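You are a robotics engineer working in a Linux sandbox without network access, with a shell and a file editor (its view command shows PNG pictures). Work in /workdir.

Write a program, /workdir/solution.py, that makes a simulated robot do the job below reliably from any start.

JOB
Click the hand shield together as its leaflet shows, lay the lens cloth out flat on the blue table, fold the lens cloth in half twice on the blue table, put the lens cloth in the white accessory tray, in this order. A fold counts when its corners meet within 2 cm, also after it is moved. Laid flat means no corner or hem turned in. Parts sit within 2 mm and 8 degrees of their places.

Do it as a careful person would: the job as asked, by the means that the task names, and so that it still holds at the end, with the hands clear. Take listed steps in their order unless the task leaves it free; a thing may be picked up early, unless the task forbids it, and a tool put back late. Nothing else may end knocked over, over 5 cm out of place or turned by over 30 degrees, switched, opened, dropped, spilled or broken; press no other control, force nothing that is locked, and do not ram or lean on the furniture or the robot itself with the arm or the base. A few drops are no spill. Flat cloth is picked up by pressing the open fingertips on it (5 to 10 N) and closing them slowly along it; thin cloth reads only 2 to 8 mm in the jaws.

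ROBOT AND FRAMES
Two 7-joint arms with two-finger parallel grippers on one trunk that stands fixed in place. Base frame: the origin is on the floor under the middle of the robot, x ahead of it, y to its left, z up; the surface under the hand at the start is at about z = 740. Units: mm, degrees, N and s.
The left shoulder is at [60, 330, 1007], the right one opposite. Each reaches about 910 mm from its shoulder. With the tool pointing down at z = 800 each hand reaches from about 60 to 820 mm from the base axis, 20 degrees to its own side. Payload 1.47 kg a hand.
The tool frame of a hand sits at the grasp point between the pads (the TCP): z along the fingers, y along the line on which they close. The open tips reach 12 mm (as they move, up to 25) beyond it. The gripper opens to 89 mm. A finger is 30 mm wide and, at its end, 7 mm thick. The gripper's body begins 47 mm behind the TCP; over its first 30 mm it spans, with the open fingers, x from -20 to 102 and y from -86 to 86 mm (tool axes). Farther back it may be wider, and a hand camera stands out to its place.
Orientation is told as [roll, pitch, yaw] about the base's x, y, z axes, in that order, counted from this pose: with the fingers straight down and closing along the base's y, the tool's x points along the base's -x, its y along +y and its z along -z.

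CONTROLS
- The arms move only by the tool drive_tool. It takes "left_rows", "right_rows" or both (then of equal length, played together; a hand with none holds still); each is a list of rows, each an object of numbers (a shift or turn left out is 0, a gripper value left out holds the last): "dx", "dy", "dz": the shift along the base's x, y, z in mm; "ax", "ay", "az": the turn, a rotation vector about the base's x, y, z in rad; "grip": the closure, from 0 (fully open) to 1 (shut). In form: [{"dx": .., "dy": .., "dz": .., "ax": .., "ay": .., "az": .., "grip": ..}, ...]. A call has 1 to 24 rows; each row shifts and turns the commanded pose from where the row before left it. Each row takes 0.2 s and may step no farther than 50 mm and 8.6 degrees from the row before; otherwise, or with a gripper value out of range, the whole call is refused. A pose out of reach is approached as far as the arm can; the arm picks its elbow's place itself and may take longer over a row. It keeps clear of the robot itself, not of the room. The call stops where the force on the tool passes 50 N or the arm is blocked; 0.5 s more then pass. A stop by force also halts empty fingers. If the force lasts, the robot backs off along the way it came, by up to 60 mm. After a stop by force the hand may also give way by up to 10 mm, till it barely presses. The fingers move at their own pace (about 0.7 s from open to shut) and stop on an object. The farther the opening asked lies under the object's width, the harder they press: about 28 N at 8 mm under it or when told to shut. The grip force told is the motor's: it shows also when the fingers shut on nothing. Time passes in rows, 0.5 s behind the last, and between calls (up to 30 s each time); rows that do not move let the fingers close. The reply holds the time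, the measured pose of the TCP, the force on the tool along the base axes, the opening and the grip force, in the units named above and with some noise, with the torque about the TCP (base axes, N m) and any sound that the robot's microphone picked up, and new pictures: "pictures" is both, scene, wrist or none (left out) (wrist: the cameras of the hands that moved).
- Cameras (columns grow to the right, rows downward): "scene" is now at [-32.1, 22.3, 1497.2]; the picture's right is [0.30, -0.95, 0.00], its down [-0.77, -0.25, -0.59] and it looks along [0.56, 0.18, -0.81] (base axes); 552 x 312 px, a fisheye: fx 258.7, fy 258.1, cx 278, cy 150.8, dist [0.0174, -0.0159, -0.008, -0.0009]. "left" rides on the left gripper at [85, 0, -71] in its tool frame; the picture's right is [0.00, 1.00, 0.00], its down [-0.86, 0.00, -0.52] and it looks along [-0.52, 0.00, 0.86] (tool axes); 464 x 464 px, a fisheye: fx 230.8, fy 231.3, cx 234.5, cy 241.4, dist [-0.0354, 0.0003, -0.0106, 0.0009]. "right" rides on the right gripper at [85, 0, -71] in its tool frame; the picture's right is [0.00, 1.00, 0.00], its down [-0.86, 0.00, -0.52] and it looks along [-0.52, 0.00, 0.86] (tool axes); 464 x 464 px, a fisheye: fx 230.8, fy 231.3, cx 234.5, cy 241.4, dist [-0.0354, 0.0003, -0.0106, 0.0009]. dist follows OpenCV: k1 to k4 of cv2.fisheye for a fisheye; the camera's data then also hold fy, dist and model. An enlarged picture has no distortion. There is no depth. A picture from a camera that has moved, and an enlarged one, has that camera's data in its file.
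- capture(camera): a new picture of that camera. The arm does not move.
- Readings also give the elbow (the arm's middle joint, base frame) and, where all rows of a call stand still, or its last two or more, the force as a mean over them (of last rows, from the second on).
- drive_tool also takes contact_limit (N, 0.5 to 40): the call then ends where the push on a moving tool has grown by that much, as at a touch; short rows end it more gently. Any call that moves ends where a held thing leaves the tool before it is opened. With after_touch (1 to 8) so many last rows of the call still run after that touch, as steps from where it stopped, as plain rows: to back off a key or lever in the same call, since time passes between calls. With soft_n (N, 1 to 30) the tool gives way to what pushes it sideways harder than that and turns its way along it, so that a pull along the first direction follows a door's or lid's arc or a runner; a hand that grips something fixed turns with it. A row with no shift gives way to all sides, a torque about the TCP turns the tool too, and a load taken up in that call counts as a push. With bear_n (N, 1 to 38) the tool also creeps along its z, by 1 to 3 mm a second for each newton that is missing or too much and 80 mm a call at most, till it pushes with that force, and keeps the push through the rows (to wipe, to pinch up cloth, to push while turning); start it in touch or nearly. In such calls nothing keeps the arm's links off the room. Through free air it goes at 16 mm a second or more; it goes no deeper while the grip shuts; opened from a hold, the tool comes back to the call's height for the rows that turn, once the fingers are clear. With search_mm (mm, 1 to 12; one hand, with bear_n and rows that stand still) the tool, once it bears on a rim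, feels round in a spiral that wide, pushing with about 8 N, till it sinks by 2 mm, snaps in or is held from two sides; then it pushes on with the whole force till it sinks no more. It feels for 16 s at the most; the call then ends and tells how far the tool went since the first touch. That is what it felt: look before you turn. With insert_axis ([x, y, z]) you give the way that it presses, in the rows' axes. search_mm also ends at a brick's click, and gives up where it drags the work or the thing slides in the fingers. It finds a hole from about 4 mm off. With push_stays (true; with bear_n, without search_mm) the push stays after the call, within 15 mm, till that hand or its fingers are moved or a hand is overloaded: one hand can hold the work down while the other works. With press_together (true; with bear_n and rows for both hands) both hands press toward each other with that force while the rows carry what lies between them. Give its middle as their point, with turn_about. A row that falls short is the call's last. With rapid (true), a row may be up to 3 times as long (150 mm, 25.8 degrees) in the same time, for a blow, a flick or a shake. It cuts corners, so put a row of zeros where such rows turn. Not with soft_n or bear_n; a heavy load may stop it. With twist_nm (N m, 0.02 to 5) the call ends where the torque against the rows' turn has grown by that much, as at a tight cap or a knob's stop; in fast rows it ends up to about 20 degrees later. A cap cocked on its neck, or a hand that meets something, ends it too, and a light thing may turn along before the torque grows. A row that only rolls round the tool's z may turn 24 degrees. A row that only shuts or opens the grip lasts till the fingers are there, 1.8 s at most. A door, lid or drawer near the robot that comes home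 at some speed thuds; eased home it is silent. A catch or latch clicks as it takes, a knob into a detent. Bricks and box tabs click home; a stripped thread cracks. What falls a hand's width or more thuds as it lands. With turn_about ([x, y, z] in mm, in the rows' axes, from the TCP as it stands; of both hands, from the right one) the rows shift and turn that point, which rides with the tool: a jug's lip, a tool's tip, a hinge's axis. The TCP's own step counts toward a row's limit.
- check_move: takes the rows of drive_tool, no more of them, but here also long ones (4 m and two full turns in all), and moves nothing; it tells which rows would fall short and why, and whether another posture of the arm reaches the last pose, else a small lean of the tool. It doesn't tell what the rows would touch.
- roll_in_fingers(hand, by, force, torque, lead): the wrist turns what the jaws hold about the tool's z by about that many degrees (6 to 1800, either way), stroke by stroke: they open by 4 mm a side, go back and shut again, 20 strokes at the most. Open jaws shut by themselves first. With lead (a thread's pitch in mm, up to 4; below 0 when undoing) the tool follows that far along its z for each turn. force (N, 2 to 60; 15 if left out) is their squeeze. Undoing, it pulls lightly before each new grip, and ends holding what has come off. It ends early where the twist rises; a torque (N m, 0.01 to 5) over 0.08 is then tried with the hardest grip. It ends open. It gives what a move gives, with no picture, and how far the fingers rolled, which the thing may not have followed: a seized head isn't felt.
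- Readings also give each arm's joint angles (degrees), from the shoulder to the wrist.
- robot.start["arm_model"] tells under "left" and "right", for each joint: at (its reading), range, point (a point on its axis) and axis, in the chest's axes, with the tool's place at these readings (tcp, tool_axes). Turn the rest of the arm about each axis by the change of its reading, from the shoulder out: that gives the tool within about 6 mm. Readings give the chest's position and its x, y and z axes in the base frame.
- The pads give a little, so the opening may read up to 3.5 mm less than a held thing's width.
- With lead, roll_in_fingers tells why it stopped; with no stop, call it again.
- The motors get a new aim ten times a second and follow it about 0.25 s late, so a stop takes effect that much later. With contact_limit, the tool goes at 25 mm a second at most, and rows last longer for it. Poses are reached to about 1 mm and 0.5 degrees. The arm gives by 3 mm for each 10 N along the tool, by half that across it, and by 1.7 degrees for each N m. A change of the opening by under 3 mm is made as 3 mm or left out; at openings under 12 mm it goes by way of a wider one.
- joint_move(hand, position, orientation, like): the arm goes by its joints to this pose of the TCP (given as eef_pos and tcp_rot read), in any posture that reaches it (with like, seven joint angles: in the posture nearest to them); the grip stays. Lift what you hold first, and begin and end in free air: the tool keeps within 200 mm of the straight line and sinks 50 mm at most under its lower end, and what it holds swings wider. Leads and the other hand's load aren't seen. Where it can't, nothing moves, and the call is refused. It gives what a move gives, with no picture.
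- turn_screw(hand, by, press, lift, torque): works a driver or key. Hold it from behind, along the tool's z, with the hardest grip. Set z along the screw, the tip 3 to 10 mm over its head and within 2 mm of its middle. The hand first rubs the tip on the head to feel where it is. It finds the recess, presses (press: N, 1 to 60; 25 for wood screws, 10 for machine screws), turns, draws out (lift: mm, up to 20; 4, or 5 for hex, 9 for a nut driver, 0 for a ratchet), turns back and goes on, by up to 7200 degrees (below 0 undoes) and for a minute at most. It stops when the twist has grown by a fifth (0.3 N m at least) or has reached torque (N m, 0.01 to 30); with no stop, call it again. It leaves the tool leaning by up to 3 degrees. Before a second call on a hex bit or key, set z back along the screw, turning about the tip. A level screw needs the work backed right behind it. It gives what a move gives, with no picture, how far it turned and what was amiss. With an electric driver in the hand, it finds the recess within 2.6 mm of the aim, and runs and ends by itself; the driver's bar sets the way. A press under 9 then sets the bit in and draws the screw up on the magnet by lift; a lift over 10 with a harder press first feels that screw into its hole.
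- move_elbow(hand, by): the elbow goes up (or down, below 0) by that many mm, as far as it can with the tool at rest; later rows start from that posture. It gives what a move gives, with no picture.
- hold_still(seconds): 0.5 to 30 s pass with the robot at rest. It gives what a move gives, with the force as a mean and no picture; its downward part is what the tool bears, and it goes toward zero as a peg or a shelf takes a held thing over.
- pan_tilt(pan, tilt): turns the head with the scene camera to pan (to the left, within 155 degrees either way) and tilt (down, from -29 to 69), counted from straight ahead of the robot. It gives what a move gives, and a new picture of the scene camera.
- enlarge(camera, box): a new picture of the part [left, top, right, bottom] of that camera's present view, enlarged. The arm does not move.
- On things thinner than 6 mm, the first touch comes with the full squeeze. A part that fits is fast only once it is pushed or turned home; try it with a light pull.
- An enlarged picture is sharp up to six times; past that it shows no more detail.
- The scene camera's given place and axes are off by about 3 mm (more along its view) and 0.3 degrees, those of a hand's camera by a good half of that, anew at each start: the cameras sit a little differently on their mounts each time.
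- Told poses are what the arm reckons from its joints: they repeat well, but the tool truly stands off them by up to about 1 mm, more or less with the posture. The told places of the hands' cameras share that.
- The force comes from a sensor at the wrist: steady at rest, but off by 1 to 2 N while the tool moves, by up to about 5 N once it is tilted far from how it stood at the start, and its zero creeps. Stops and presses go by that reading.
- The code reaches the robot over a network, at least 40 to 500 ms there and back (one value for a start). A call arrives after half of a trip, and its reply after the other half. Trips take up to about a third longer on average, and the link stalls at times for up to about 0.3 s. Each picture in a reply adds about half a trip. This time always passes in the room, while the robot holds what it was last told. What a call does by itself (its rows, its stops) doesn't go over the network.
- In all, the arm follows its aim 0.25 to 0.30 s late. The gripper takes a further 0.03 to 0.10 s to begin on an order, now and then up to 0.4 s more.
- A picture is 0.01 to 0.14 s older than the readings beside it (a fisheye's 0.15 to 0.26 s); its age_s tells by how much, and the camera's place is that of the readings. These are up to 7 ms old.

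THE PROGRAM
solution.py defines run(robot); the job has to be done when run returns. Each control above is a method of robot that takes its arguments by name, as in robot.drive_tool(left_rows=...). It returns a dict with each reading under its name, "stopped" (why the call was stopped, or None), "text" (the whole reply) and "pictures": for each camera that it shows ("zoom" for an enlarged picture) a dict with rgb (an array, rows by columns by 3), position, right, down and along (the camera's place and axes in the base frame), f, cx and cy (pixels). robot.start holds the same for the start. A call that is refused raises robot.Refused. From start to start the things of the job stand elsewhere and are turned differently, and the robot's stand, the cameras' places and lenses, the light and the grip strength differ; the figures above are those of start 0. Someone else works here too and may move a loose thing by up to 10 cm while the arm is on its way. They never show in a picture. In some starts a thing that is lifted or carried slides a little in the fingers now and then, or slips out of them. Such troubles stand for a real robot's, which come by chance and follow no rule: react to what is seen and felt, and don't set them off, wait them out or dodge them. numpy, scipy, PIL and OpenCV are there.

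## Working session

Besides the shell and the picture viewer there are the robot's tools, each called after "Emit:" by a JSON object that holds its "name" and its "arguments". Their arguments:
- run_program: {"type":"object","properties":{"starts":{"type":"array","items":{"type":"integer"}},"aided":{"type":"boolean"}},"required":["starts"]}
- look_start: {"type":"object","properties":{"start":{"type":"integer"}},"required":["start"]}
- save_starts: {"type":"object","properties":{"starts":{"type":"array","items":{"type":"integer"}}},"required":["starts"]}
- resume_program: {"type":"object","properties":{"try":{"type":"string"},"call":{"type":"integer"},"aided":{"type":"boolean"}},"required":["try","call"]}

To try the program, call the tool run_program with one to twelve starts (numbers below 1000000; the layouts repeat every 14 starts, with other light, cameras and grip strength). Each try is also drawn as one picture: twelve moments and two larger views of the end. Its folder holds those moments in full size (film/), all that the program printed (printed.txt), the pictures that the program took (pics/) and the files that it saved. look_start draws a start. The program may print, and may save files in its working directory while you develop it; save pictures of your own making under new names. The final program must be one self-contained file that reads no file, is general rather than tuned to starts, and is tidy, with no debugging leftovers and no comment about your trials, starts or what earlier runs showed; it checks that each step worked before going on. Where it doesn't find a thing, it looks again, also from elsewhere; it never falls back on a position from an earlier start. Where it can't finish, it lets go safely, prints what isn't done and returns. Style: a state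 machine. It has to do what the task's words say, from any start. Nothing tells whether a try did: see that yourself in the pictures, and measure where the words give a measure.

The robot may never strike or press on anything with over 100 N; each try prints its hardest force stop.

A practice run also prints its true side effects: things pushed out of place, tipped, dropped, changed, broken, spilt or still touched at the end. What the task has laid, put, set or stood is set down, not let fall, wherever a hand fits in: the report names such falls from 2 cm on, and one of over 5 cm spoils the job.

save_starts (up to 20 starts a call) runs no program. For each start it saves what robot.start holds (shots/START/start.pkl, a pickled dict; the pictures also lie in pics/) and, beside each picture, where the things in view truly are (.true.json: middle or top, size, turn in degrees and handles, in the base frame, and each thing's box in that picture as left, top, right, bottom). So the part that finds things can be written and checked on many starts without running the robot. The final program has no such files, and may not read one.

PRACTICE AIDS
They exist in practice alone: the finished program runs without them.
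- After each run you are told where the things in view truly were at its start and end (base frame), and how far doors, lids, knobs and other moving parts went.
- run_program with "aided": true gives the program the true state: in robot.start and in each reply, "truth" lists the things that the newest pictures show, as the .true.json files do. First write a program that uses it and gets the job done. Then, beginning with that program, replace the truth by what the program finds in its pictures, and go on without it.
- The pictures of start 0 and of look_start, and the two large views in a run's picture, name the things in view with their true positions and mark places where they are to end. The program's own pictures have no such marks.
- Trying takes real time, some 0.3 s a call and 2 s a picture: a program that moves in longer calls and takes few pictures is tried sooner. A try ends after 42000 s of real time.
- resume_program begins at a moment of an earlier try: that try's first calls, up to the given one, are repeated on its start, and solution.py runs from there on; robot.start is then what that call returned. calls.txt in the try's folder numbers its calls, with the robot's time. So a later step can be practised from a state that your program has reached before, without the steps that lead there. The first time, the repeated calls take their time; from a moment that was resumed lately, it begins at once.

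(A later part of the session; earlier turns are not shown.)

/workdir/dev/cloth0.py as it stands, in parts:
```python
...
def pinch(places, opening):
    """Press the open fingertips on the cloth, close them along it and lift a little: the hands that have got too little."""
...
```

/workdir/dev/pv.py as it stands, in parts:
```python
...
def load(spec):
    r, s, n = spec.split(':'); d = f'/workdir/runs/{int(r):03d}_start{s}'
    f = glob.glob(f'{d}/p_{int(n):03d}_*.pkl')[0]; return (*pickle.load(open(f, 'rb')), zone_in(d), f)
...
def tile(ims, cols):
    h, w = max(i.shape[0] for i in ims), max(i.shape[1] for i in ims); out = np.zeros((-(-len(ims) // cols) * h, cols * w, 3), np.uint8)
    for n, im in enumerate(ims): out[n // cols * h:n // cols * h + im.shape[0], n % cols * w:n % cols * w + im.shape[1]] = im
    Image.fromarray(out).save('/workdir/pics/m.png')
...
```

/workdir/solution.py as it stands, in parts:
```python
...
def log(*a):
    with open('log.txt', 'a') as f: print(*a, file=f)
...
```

```bash
cd /workdir/dev; cat > v32.py <<'E'
import json,glob,sys,numpy as np
for f in sorted(glob.glob('/workdir/runs/%s_*/pinch.jsonl'%sys.argv[1])):
    for l in open(f):
        p=json.loads(l); line=np.array([np.cos(np.radians(p['way'])),np.sin(np.radians(p['way']))]); fwd=np.array([line[1],-line[0]])
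        K0,K1,K3=[np.array(p[k]) for k in('K0','K1','K3')]
        d=(K3-K1)[:,:2]
        print(f.split('/')[-2][-3:],p['cells'],'%-5s'%p['method'],'lift',p['lift'],'inset',p['inset'],'lean',p['lean'],'op',p['opening'],'bare %.1f'%p['bare'],p.get('bare2',''),'w',p['w'],p['w3'],'top-low off',np.round([(K1[0]-K1[2])[:2]@line,(K1[1]-K1[3])[:2]@line]),'inward top',np.round([d[0]@fwd,-d[1]@fwd]),'low',np.round([d[2]@fwd,-d[3]@fwd]))
E
python3 v32.py 040
```

```text
125 15 sim   lift 0 inset 5 lean -12 op 40 bare 0.0  w [2.4, 2.0] [2.4, 2.0] top-low off [-0.  2.] inward top [28. 26.] low [30. 23.]
125 12 tent  lift 30 inset 18 lean -3 op 40 bare 0.0  w [2.8, 3.6] [2.8, 3.6] top-low off [-0.  3.] inward top [16. 18.] low [16. 17.]
125 9 tent  lift 15 inset 18 lean -3 op 45 bare 0.0  w [4.4, 2.0] [4.4, 2.0] top-low off [-1.  2.] inward top [13. 31.] low [11. 31.]
126 15 tent  lift 15 inset 5 lean -3 op 45 bare 0.0  w [1.9, 2.2] [1.9, 2.2] top-low off [26. 30.] inward top [30. 31.] low [-15.  20.]
126 12 tent  lift 45 inset 5 lean -3 op 45 bare 0.0  w [2.2, 3.0] [2.2, 3.0] top-low off [44. 39.] inward top [22. 25.] low [27. 26.]
126 9 tent  lift 15 inset 5 lean -3 op 40 bare 0.0  w [3.0, 1.9] [3.0, 1.9] top-low off [43. 37.] inward top [ 8. 20.] low [11.  6.]
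127 15 sim   lift 0 inset 5 lean -12 op 40 bare 2.0  w [3.2, 2.6] [1.6, 2.6] top-low off [11.  2.] inward top [22. 25.] low [29. 26.]
127 12 tent  lift 15 inset 18 lean -3 op 45 bare 0.0  w [2.6, 2.9] [2.6, 2.9] top-low off [4. 3.] inward top [29. 46.] low [17. 36.]
127 9 sim   lift 0 inset 5 lean -12 op 40 bare 0.0  w [3.5, 1.6] [3.5, 1.6] top-low off [ 9. 10.] inward top [ 4. 29.] low [-1. 17.]
129 15 cross lift 0 inset 5 lean -12 op 40 bare 2.0 2.0 w [2.7, 2.3] [2.7, 2.3] top-low off [ 4. -0.] inward top [35. 29.] low [ 0. 20.]
129 15 tent  lift 15 inset 18 lean -12 op 40 bare 2.0  w [1.7, 2.3] [1.7, 2.3] top-low off [1. 3.] inward top [20. 33.] low [-18.  25.]
129 12 tent  lift 15 inset 5 lean -3 op 45 bare 2.0  w [7.6, 2.1] [8.0, 2.1] top-low off [ 9. 11.] inward top [19. 26.] low [ 1. 19.]
129 9 cross lift 0 inset 5 lean -12 op 40 bare 0.0 0.0 w [1.7, 2.3] [1.7, 2.3] top-low off [13. 17.] inward top [ 5. 34.] low [5. 1.]
130 15 tent  lift 30 inset 5 lean -12 op 40 bare 2.0  w [1.9, 3.1] [1.9, 3.1] top-low off [2. 6.] inward top [23. 46.] low [27. 35.]
130 12 sim   lift 0 inset 5 lean -12 op 40 bare 0.0  w [2.4, 2.9] [2.4, 2.9] top-low off [-13.  15.] inward top [30.  4.] low [25.  2.]
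130 9 tent  lift 15 inset 5 lean -12 op 40 bare 0.0  w [2.4, 2.9] [2.4, 2.9] top-low off [-6. 15.] inward top [16. 33.] low [18. 32.]
132 15 sim   lift 0 inset 5 lean -12 op 40 bare 2.0  w [2.4, 1.9] [1.9, 1.9] top-low off [3. 2.] inward top [23. 29.] low [27. 26.]
132 12 tent  lift 15 inset 30 lean -3 op 40 bare 0.0  w [1.9, 10.8] [1.9, 10.8] top-low off [3. 3.] inward top [ 8. 30.] low [-12.  17.]
132 9 tent  lift 15 inset 18 lean -3 op 40 bare 14.0  w [3.5, 2.4] [3.5, 2.4] top-low off [12.  7.] inward top [20.  6.] low [18.  5.]
133 15 tent  lift 45 inset 18 lean -3 op 40 bare 0.0  w [1.5, 6.0] [1.5, 6.0] top-low off [3. 5.] inward top [27. 36.] low [-9. 14.]
133 12 tent  lift 30 inset 30 lean -12 op 40 bare 2.0  w [2.4, 2.4] [2.4, 2.4] top-low off [ 8. 30.] inward top [ 8. 39.] low [11. 34.]
133 9 notch lift 0 inset 5 lean -12 op 40 bare 0.0 0.0 w [2.4, 2.4] [2.4, 2.4] top-low off [ 2. 36.] inward top [20. 37.] low [19. 16.]
134 15 tent  lift 45 inset 5 lean -12 op 40 bare 0.0  w [1.6, 10.5] [1.6, 10.5] top-low off [-3.  5.] inward top [17. 30.] low [-7. 26.]
134 12 notch lift 0 inset 5 lean -12 op 40 bare 0.0 0.0 w [2.3, 2.0] [2.3, 2.0] top-low off [ 1. 12.] inward top [34. 21.] low [17. 19.]
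134 9 tent  lift 30 inset 5 lean -3 op 40 bare 0.0  w [3.5, 0.0] [3.5, 0.0] top-low off [0. 4.] inward top [-6.  7.] low [-5. 11.]
```

```bash
cd /workdir/dev; cat pv.py; python3 pv.py 4 70 0.3 040:125:48@raw 040:127:18@raw 040:132:24@raw 040:130:28@raw 040:125:53@raw 040:130:25@raw 040:134:35@raw 040:129:50@raw; ls ../runs/040_start125/*.pkl | tail -12;  ls ../runs/040_start130/*.pkl | tail -14
```

```text
# plan views of saved looks: pv.py cols half step  run:start:picnum[@u,v] ...
import sys, glob, pickle, re; sys.path[:0] = ['/workdir', '/workdir/dev']
import solution as S; S.log = lambda *a: None
from solution import *
from PIL import Image
np.set_printoptions(suppress=True, precision=1, linewidth=200)
def zone_in(d):
    for l in open(d + '/log.txt'):
        if l.startswith('zone'): return np.array([float(x) for x in re.findall(r'[-\d.]+', l)])
    k = int(d.split('start')[-1]) % 14
    return np.array((320, 322.5) if k in (0, 2, 3, 6, 9, 10) else (370, 122.5) if k in (7, 11) else (370, 172.5))
def load(spec):
    r, s, n = spec.split(':'); d = f'/workdir/runs/{int(r):03d}_start{s}'
    f = glob.glob(f'{d}/p_{int(n):03d}_*.pkl')[0]; return (*pickle.load(open(f, 'rb')), zone_in(d), f)
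def corners_of(T):
    t = next((t for t in T or [] if t['name'] == 'lens cloth'), None)
    return None if t is None else np.array(t['own_corners'])
def view(spec, half, step, mark=True):
    spec, _, c = spec.partition('@'); pic, pos, axes, op, T, o, f = load(spec)
    if c == 'raw': im = cv2.resize(pic['rgb'], (int(2 * half / step) + 1,) * 2); P = None
    else:
        c = o + [float(x) for x in c.split(',')] if c else on_plane(pic, np.array(pic['rgb'].shape[1::-1]) / 2, TABLE)[:2] if pic.get('model') != 'fisheye' else o + [160, 170]
        P = Plan(pic, c, half, TABLE + 2, step); im = P.rgb.copy()
    K = corners_of(T)
    if mark and K is not None and P:
        for i, k in enumerate(K):
            q = P.cell(on_plane(pic, project(pic, k), TABLE + 2)).astype(int); cv2.circle(im, tuple(map(int, q)), 2, [(255, 0, 0), (0, 160, 0), (0, 0, 255), (200, 0, 200)][i], -1)
    if P: im = np.ascontiguousarray(im[::-1, ::-1])
    cv2.putText(im, spec, (3, 14), 0, 0.45, (0, 0, 0), 1); return im
def tile(ims, cols):
    h, w = max(i.shape[0] for i in ims), max(i.shape[1] for i in ims); out = np.zeros((-(-len(ims) // cols) * h, cols * w, 3), np.uint8)
    for n, im in enumerate(ims): out[n // cols * h:n // cols * h + im.shape[0], n % cols * w:n % cols * w + im.shape[1]] = im
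    Image.fromarray(out).save('/workdir/pics/m.png')
if __name__ == '__main__':
    tile([view(s, float(sys.argv[2]), float(sys.argv[3])) for s in sys.argv[4:]], int(sys.argv[1]))
../runs/040_start125/p_048_trials.pkl
../runs/040_start125/p_049_survey.pkl
../runs/040_start125/p_050_look.pkl
../runs/040_start125/p_051_trials.pkl
../runs/040_start125/p_052_trials.pkl
../runs/040_start125/p_053_survey.pkl
../runs/040_start125/p_054_look.pkl
../runs/040_start125/p_055_trials.pkl
../runs/040_start125/p_056_trials.pkl
../runs/040_start125/p_057_survey.pkl
../runs/040_start125/p_058_find.pkl
../runs/040_start125/p_059_find.pkl
../runs/040_start130/p_037_take_corners.pkl
../runs/040_start130/p_038_survey.pkl
../runs/040_start130/p_039_take_corners.pkl
../runs/040_start130/p_040_survey.pkl
../runs/040_start130/p_041_take_corners.pkl
../runs/040_start130/p_042_take_corners.pkl
../runs/040_start130/p_043_survey.pkl
../runs/040_start130/p_044_take_tail.pkl
../runs/040_start130/p_045_take_tail.pkl
../runs/040_start130/p_046_take_corners.pkl
../runs/040_start130/p_047_survey.pkl
../runs/040_start130/p_048_take_corners.pkl
../runs/040_start130/p_049_find.pkl
../runs/040_start130/p_050_find.pkl
```

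View /workdir/pics/m.png

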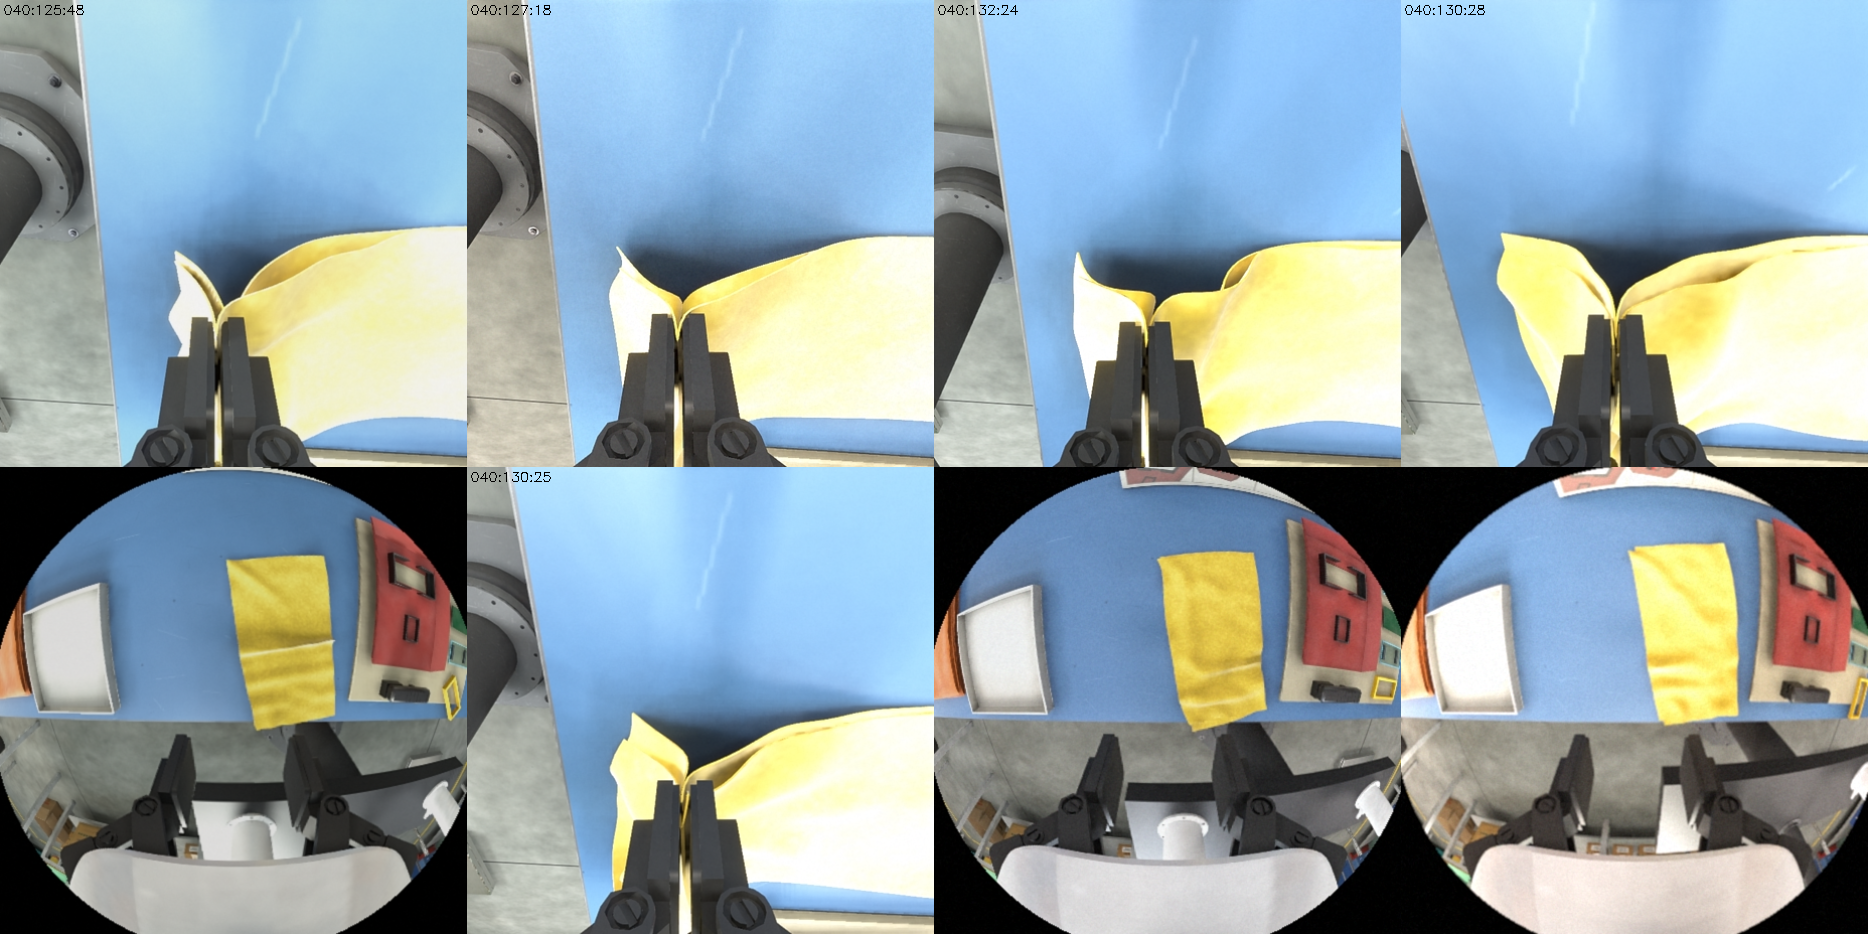

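```bash
cd /workdir/dev; cat > v33.py <<'E'
import sys,glob,re,json
from pv import *
ims=[]
for d in sorted(glob.glob('/workdir/runs/040_*')):
    last=None
    for l in open(d+'/log.txt'):
        m=re.match(r'  pic (\d+)_trials',l)
        if m: last=m.group(1)
        if l.startswith('  trial'):
            pic=load('040:%s:%s'%(d.split('start')[-1],last))[0]
            h,w=pic['rgb'].shape[:2]
            im=cv2.resize(pic['rgb'][int(.4*h):int(.95*h),int(.15*w):int(.95*w)],(384,264),interpolation=cv2.INTER_AREA)
            cv2.putText(im,d[-3:]+l.rstrip()[7:],(3,14),0,0.5,(0,0,0),1); ims.append(im)
tile(ims,5)
E
python3 v33.py
```

```text
(no output)
```

View /workdir/pics/m.png

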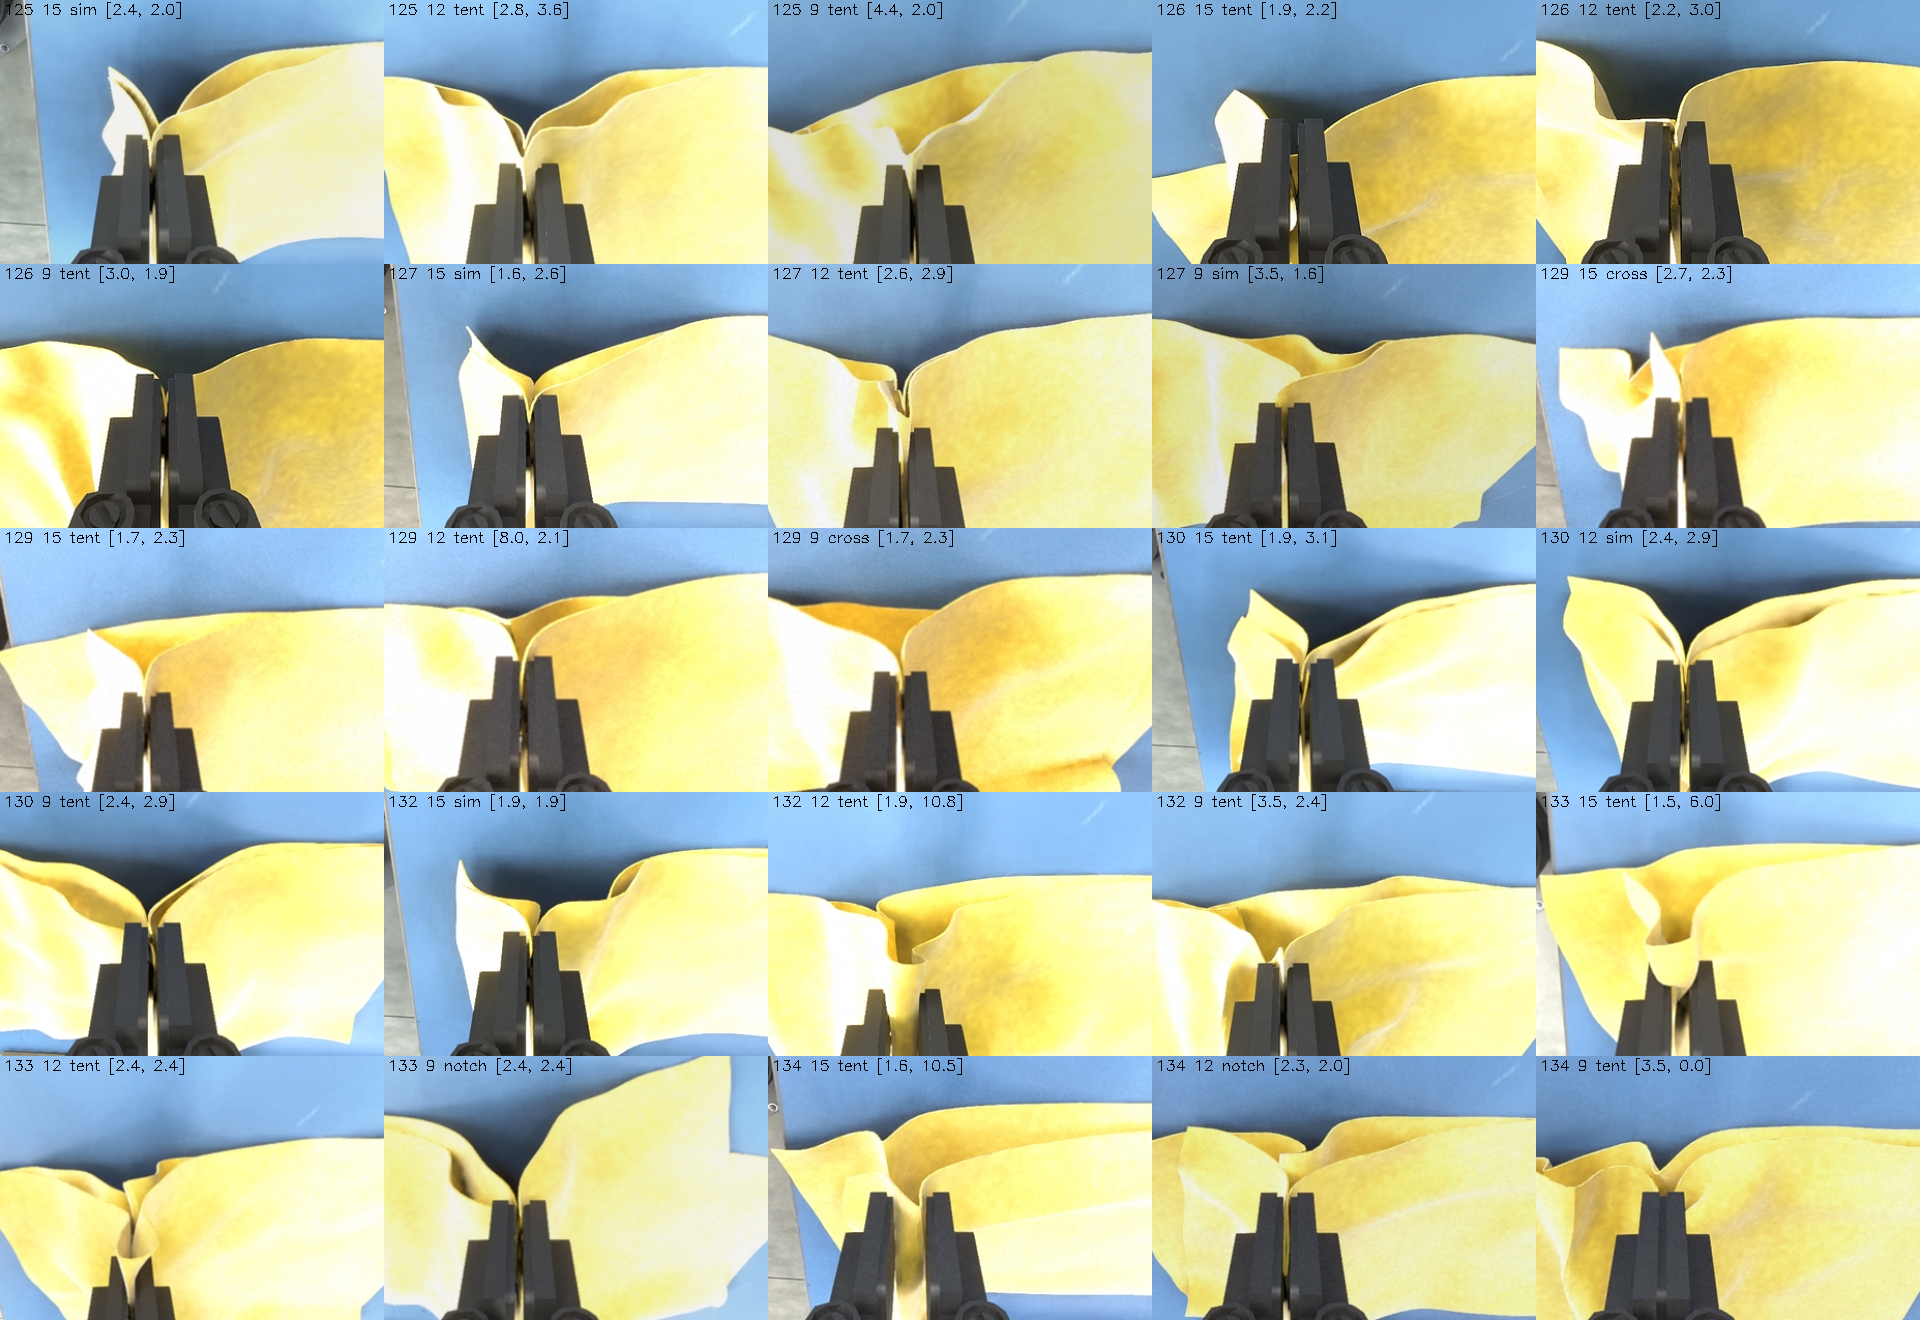

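```bash
cd /workdir/dev
cat tray.py; grep -v '^t[0-9]' ../runs/040_start131/log.txt | cut -c1-200 | head -40; for s in 127 128 135; do echo == $s; grep -B9 -A2 'passed its limit' ../runs/040_start$s/log.txt | cut -c1-260 | head -14; done
```

```text
# ---------------------------------------------------------------- the tray and the free part of the table

def unblue(rgb):
    r, _, b = shades(rgb)
    return np.minimum(r - b, 0)


def blue(rgb):
    r, g, b = shades(rgb)
    return (b > 1.25 * r + 4) & (b > g)


def white(rgb):
    high, low = shades(rgb).max(0), shades(rgb).min(0)
    return (high - low < 0.17 * high) & (high > 90)


TRAY = Model("white tray", unblue, [slab(220, 220, 0, 30)])


class Zone:
    """The free part of the table: u counts from a finger's width inside its front edge, v from the left edge of the board."""

    def __init__(self, arm, shell):
        guess = shell.mean(0)[:2] + [-234, 114]
        for offset in ((140, 170), (110, 110), (150, 240)):
            plan = Plan(look_over(arm, guess + offset, 350), guess + [130, 120], 250, TABLE, 2.0)
            free = biggest(ndimage.binary_opening((blue(plan.rgb) | yellow(plan.rgb)) & plan.seen, iterations=2))
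            if free.sum() * plan.step ** 2 > 70000:
                front = np.median(plan.x[free.argmax(0), 0][free.sum(0) > 100])
                beside = free.any(1) & (np.abs(plan.x[:, 0] - front - 200) < 140)
                edge_y = np.percentile(plan.y[0, free.argmax(1)][beside], 60)
                self.origin = np.array([front + 7, max(edge_y - 2, shell[:, 1].max() + 5)])
                if length(self.origin - guess) < 130:
                    return
        raise Trouble("the free part of the table is not in sight")

    def __call__(self, u, v, height=None):
        return self.origin + [u, v] if height is None else at(self.origin + [u, v], TABLE + height)


class Tray:
    """The tray stands close to the cloth, so it is slid aside by its rim while the cloth is spread."""

    def __init__(self, rig, zone):
        self.arm, self.zone = rig.left, zone
        self.home = self.pose = None
        self.aside = level(zone(130, 512), TABLE, 0)

    def find(self):
        """Measure where the tray stands, and give the picture."""
        guess = self.zone(190, 440) if self.pose is None else self.pose.origin[:2]
        for offset in ((0, -40), (-40, 40), (20, -130)):
            pic = look_over(self.arm, guess + offset, 330)
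            plan = Plan(pic, self.zone(230, 450), (228, 260), TABLE + 22, 2.0)
            off_leaflet = (plan.x < self.zone(375, 0)[0]) | (plan.y > self.zone(0, 330)[1])
            mask = biggest(ndimage.binary_opening(white(plan.rgb) & plan.seen & off_leaflet))
            if hull(mask).sum() * plan.step ** 2 > 30000:
                corners = oblong(plan, mask)
                rough = level(corners.mean(0), TABLE, wrap(bearing(corners[1] - corners[0]), 90))
                pose, share = TRAY.fit(pic, rough, reaches=(14, 8, 6))
                if share > 0.6:
                    self.pose = pose
                    return pic
        raise Trouble("the tray is not in sight")

    def stands_at(self, goal):
        return length(self.pose.origin - goal.origin) < 12 and abs(wrap(self.pose.yaw - goal.yaw, 90)) < 7

    def slide_to(self, goal):
        """Take the tray by its right rim and slide it until it is seen to stand at the goal."""
        arm = self.arm
        for _ in range(4):
            self.find()
            if self.stands_at(goal):
                self.home = self.home or self.pose
                return
            grasp, release = (Pose(pose([0, -107.5, 38]), tool(pose.yaw + 180)) for pose in (self.pose, goal))
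            arm.travel(grasp.origin + 90 * UP, grasp.axes, 36)
            arm.move(grasp.origin + 32 * UP)
            if not arm.feel(grasp.origin, 6.0):
                arm.move(opening=0)
            if 1.5 < arm.opening < 15:
                self.home = self.home or self.pose
                arm.move(release.origin, release.axes, speed=120)
                self.pose = goal
            arm.drive(arm.rows(opening=30) + arm.rows(arm.aim + 85 * UP))
        raise Trouble("the tray does not slide to its place")

    def distance(self, points):
        """How far points lie outside the tray's rim, or inside it if below zero."""
        return np.abs((points - self.pose.origin[:2]) @ self.pose.axes[:2, :2]).max(-1) - TRAY.size[0] / 2


== PREPARE t0
  pic 001_survey cover[690,-138,759]y-90t0 green[610,-138,759]y-90t0 cover[530,-138,759]y-90t0 glass[419,-192,756]y33t0 shield[434,55,771]y0t0 shield[604,58,766]y-90t0
    fit red shell [602.4  57.3 753. ] yaw -0.4 moved [-5.09  0.49  0.  ] [ 0.   0.  -0.4] share 0.99
    fit red shell [612.   57.3 753. ] yaw 179.6 moved [-4.49 -0.42  0.  ] [ 0.   0.  -0.4] share 0.91
    fit window holder [649.6  57.  753. ] yaw 89.6 moved [ 0.03 -1.19  0.  ] [0. 0. 0.] share 0.84
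    fit grip socket [550.1  57.8 753. ] yaw -0.4 moved [1.72 0.04 0.  ] [0. 0. 0.] share 0.91
    fit window holder [566.   57.6 753. ] yaw -90.4 moved [0. 0. 0.] [0. 0. 0.] share 0.00
    fit grip socket [652.3  47.  753. ] yaw 179.6 moved [13.62  9.95  0.  ] [0. 0. 0.] share 0.18
== MAKE_ROOM t16
  pic 002___init__ cloth [[563,451,1],[623,362,2],[509,255,1],[557,278,20]] top 61 open 0.20 pairs 107 56 | 156 174 all 203
zone [373.39475509 173.32749071]
  pic 003_find cloth [[190,278,1],[250,189,2],[136,82,1],[184,105,20]] top 61 open 0.20 pairs 107 56 | 156 174 all 203
  pic 004_find cloth [[190,278,1],[250,189,2],[136,82,1],[184,105,20]] top 61 open 0.20 pairs 107 56 | 156 174 all 203
  pic 005_find cloth [[190,278,1],[250,189,2],[136,82,1],[184,105,20]] top 61 open 0.20 pairs 107 56 | 156 174 all 203
    fit white tray [473.1 584.  740. ] yaw -5.0 moved [ 5.71 23.19  0.  ] [0. 0. 4.] share 0.40
!! the tray is not in sight
== MAKE_ROOM t31
  pic 006_find cloth [[190,278,1],[250,189,2],[136,82,1],[184,105,20]] top 61 open 0.20 pairs 107 56 | 156 174 all 203
  pic 007_find cloth [[190,278,1],[250,189,2],[136,82,1],[184,105,20]] top 61 open 0.20 pairs 107 56 | 156 174 all 203
  pic 008_find cloth [[190,278,1],[250,189,2],[136,82,1],[184,105,20]] top 61 open 0.20 pairs 107 56 | 156 174 all 203
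    fit white tray [453.5 585.9 740. ] yaw -5.3 moved [-0.54 13.55  0.  ] [ 0.   0.  10.1] share 0.41
!! the tray is not in sight
== MAKE_ROOM t41
  pic 009_find cloth [[190,278,1],[250,189,2],[136,82,1],[184,105,20]] top 61 open 0.20 pairs 107 56 | 156 174 all 203
  pic 010_find cloth [[190,278,1],[250,189,2],[136,82,1],[184,105,20]] top 61 open 0.20 pairs 107 56 | 156 174 all 203
  pic 011_find cloth [[190,278,1],[250,189,2],[136,82,1],[184,105,20]] top 61 open 0.20 pairs 107 56 | 156 174 all 203
    fit white tray [461.4 584.9 740. ] yaw -5.1 moved [-3.16 18.17  0.  ] [0.  0.  4.9] share 0.42
!! the tray is not in sight
== RETURN_TRAY t50
== WITHDRAW t50
== 127
t461.3 l [640.7,275.8,909.7] [0.1,-0.3,179.9] F[-0.4,0.0,-0.7] T[0.0,-0.05,-0.02] w45.1/0.1 J[-130,-38,122,91,34,69,-15]  
t464.9 l [472.5,369.2,1010.1] [0.2,6.2,-180.0] F[-0.2,0.1,-0.1] T[0.0,-0.04,-0.01] w45.1/0.0 J[-5,-16,0,128,0,62,-6]  
t466.3 l [472.7,369.5,1010.8] [-0.3,5.7,180.0] F[-0.1,-0.1,-0.1] T[0.01,-0.02,-0.01] w45.1/0.1 J[-5,-16,0,128,0,62,-5] r [380.8,-55.5,1014.9] [-0.2,0.1,-134.9] F[-0.1,0.2,0.3] T[-0.02,0.0,-0.02] w45.1/0.0 J[5,-12,32,120,7,70,-10]  
  pic 037_survey cloth [[58,114,3],[57,134,1],[207,154,2],[256,134,27]] top 48 open 0.44 pairs 20 58 | 151 200 all 200
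  shape t466 area 0.43 rect [[97,-13],[44,138],[279,220],[332,69]] size [249. 160.  19.] misfit [30. 21. 11.]
== SPREAD_CLOTH t466
t470.5 l [483.9,177.3,876.6] [-0.3,-8.1,-90.0] F[-0.6,0.5,-0.4] T[-0.06,-0.07,0.02] w41.9/0.0 J[-1,2,18,131,10,45,99]  
t472.0 l [485.3,177.3,774.0] [-0.5,-8.2,-90.2] F[-2.5,1.0,8.7] T[-0.04,0.22,-0.04] w42.9/2.0 J[0,16,17,134,6,28,100]  
t473.4  
t474.8 l [484.9,177.7,774.2] [-0.6,-8.2,-89.7] F[-2.3,1.5,3.6] T[0.01,0.04,-0.02] w0.0/17.7 J[0,16,17,134,6,28,100] stopped in row 1 (left hand): the force on the tool passed its limit a 
!! stopped in row 1 (left hand): the force on the tool passed its limit at 50 N (the readings are from after the stop); the commanded pose is now the mea
== FREE_CLOTH t475
t477.5 l [486.0,181.4,844.9] [-0.3,-8.2,-89.7] F[-0.3,-0.4,-0.1] T[0.06,-0.03,0.0] w44.8/0.0 J[-1,6,17,132,9,39,99]  
== 128
    fit white tray [449.1 833.5 740. ] yaw 0.0 moved [-0.38 -0.97  0.  ] [0. 0. 0.] share 1.00
== JUDGE_CLOTH t32
t34.1 l [419.9,516.1,1010.1] [0.3,6.0,-179.9] F[0.0,0.1,-0.1] T[-0.02,-0.01,0.0] w30.1/0.1 J[-43,-18,12,129,8,63,-34]  
  pic 005_survey cloth [[115,246,1],[152,118,1],[103,27,1],[174,62,30]] top 63 open 0.21 pairs 133 84 | 103 195 all 219
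  shape t34 area 0.21 rect [[131,25],[64,211],[158,245],[225,60]] size [100. 197.  20.] misfit [39. 30. 30.]
== SPREAD_CLOTH t34
t37.8 l [451.5,335.3,876.2] [0.2,-7.8,-90.0] F[0.1,0.4,0.1] T[-0.05,0.04,0.0] w41.9/0.1 J[-42,-8,38,140,17,48,73]  
t39.0 l [452.2,335.8,772.4] [0.1,-7.9,-90.1] F[-1.3,0.3,9.8] T[-0.15,0.26,0.0] w42.5/1.7 J[-44,10,39,144,1,27,82] r [330.0,-480.1,1020.8] [-0.1,-0.2,180.0] F[0.0,-0.3,0.0] T[0.04,-0.01,-0.02] w88.7/0.1 J[-30,-33,0,138,0,75,-29]  
t40.2  
t41.2 l [452.3,335.7,773.2] [-0.1,-8.1,-90.1] F[0.1,0.2,0.0] T[-0.04,0.04,0.0] w2.0/28.0 J[-44,10,39,144,2,27,82] r [330.2,-480.0,1020.8] [-0.1,-0.2,180.0] F[0.0,-0.2,0.0] T[0.02,0.0,-0.01] w88.7/0.0 J[-30,-33,0,138,0,75,-29] stopped in row 1 (left hand): the 
!! stopped in row 1 (left hand): the force on the tool passed its limit at 50 N (the readings are from after the stop); the commanded pose is now the mea
== FREE_CLOTH t41
t43.3 l [590.3,335.8,812.4] [-0.1,-8.0,-90.0] F[0.0,0.0,0.0] T[0.0,0.03,0.02] w2.0/27.7 J[-35,28,34,113,-10,44,93]  
== 135
t201.4 r [584.2,321.9,853.8] [14.4,59.3,-106.0] F[4.1,3.2,-1.4] T[-0.08,0.2,0.24] w45.6/0.0 J[41,66,5,62,-52,-12,32]  
t203.9 r [330.3,165.4,912.9] [-5.8,13.6,-114.8] F[0.9,0.8,-0.6] T[-0.09,0.14,0.04] w45.6/0.0 J[0,26,64,113,-24,42,10]  
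t206.5 r [330.9,92.6,1014.8] [0.3,-0.3,-134.8] F[-0.3,-0.1,-0.1] T[0.01,-0.06,0.02] w45.6/0.0 J[-4,11,67,102,-11,73,20]  
== JUDGE_CLOTH t206
t207.8  
  pic 026_survey cloth [[270,12,1],[302,86,1],[265,308,1],[242,100,12]] top 34 open 0.32 pairs 80 209 | 225 93 all 296
  shape t208 area 0.33 rect [[184,2],[187,288],[301,287],[298,1]] size [114. 286.  -1.] misfit [66. 51. 44.]
== SPREAD_CLOTH t208
t211.7 l [583.6,325.5,878.3] [-0.2,-7.7,-89.7] F[0.1,-0.1,0.4] T[0.02,0.02,-0.01] w41.6/0.0 J[-9,16,7,111,7,52,84] r [330.7,92.6,1014.7] [0.3,-0.3,-134.8] F[-0.1,0.0,0.2] T[0.0,-0.02,0.02] w45.6/0.0 J[-4,11,67,102,-11,73,20]  
t213.2 l [583.8,324.2,775.2] [-0.7,-7.9,-89.9] F[1.6,1.0,2.4] T[0.02,0.08,-0.03] w41.6/0.0 J[-8,27,7,115,7,39,82] r [330.5,92.3,1014.8] [0.3,-0.3,-134.8] F[-0.2,0.2,0.0] T[-0.03,-0.03,0.0] w45.6/0.0 J[-4,11,67,103,-11,73,20] stopped in row 3 (left hand): the f
!! stopped in row 3 (left hand): the force on the tool passed its limit at 50 N (the readings are from after the stop); the commanded pose is now the mea
== FREE_CLOTH t213
t214.8 l [582.8,328.2,843.9] [-0.6,-7.8,-89.9] F[0.4,0.3,-0.5] T[-0.04,0.08,-0.01] w44.8/0.1 J[-8,19,6,113,7,48,82] r [330.9,92.6,1014.7] [0.3,-0.3,-134.8] F[-0.2,0.1,-0.1] T[-0.01,-0.03,0.0] w45.6/0.1 J[-4,11,67,102,-11,73,20]  
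```

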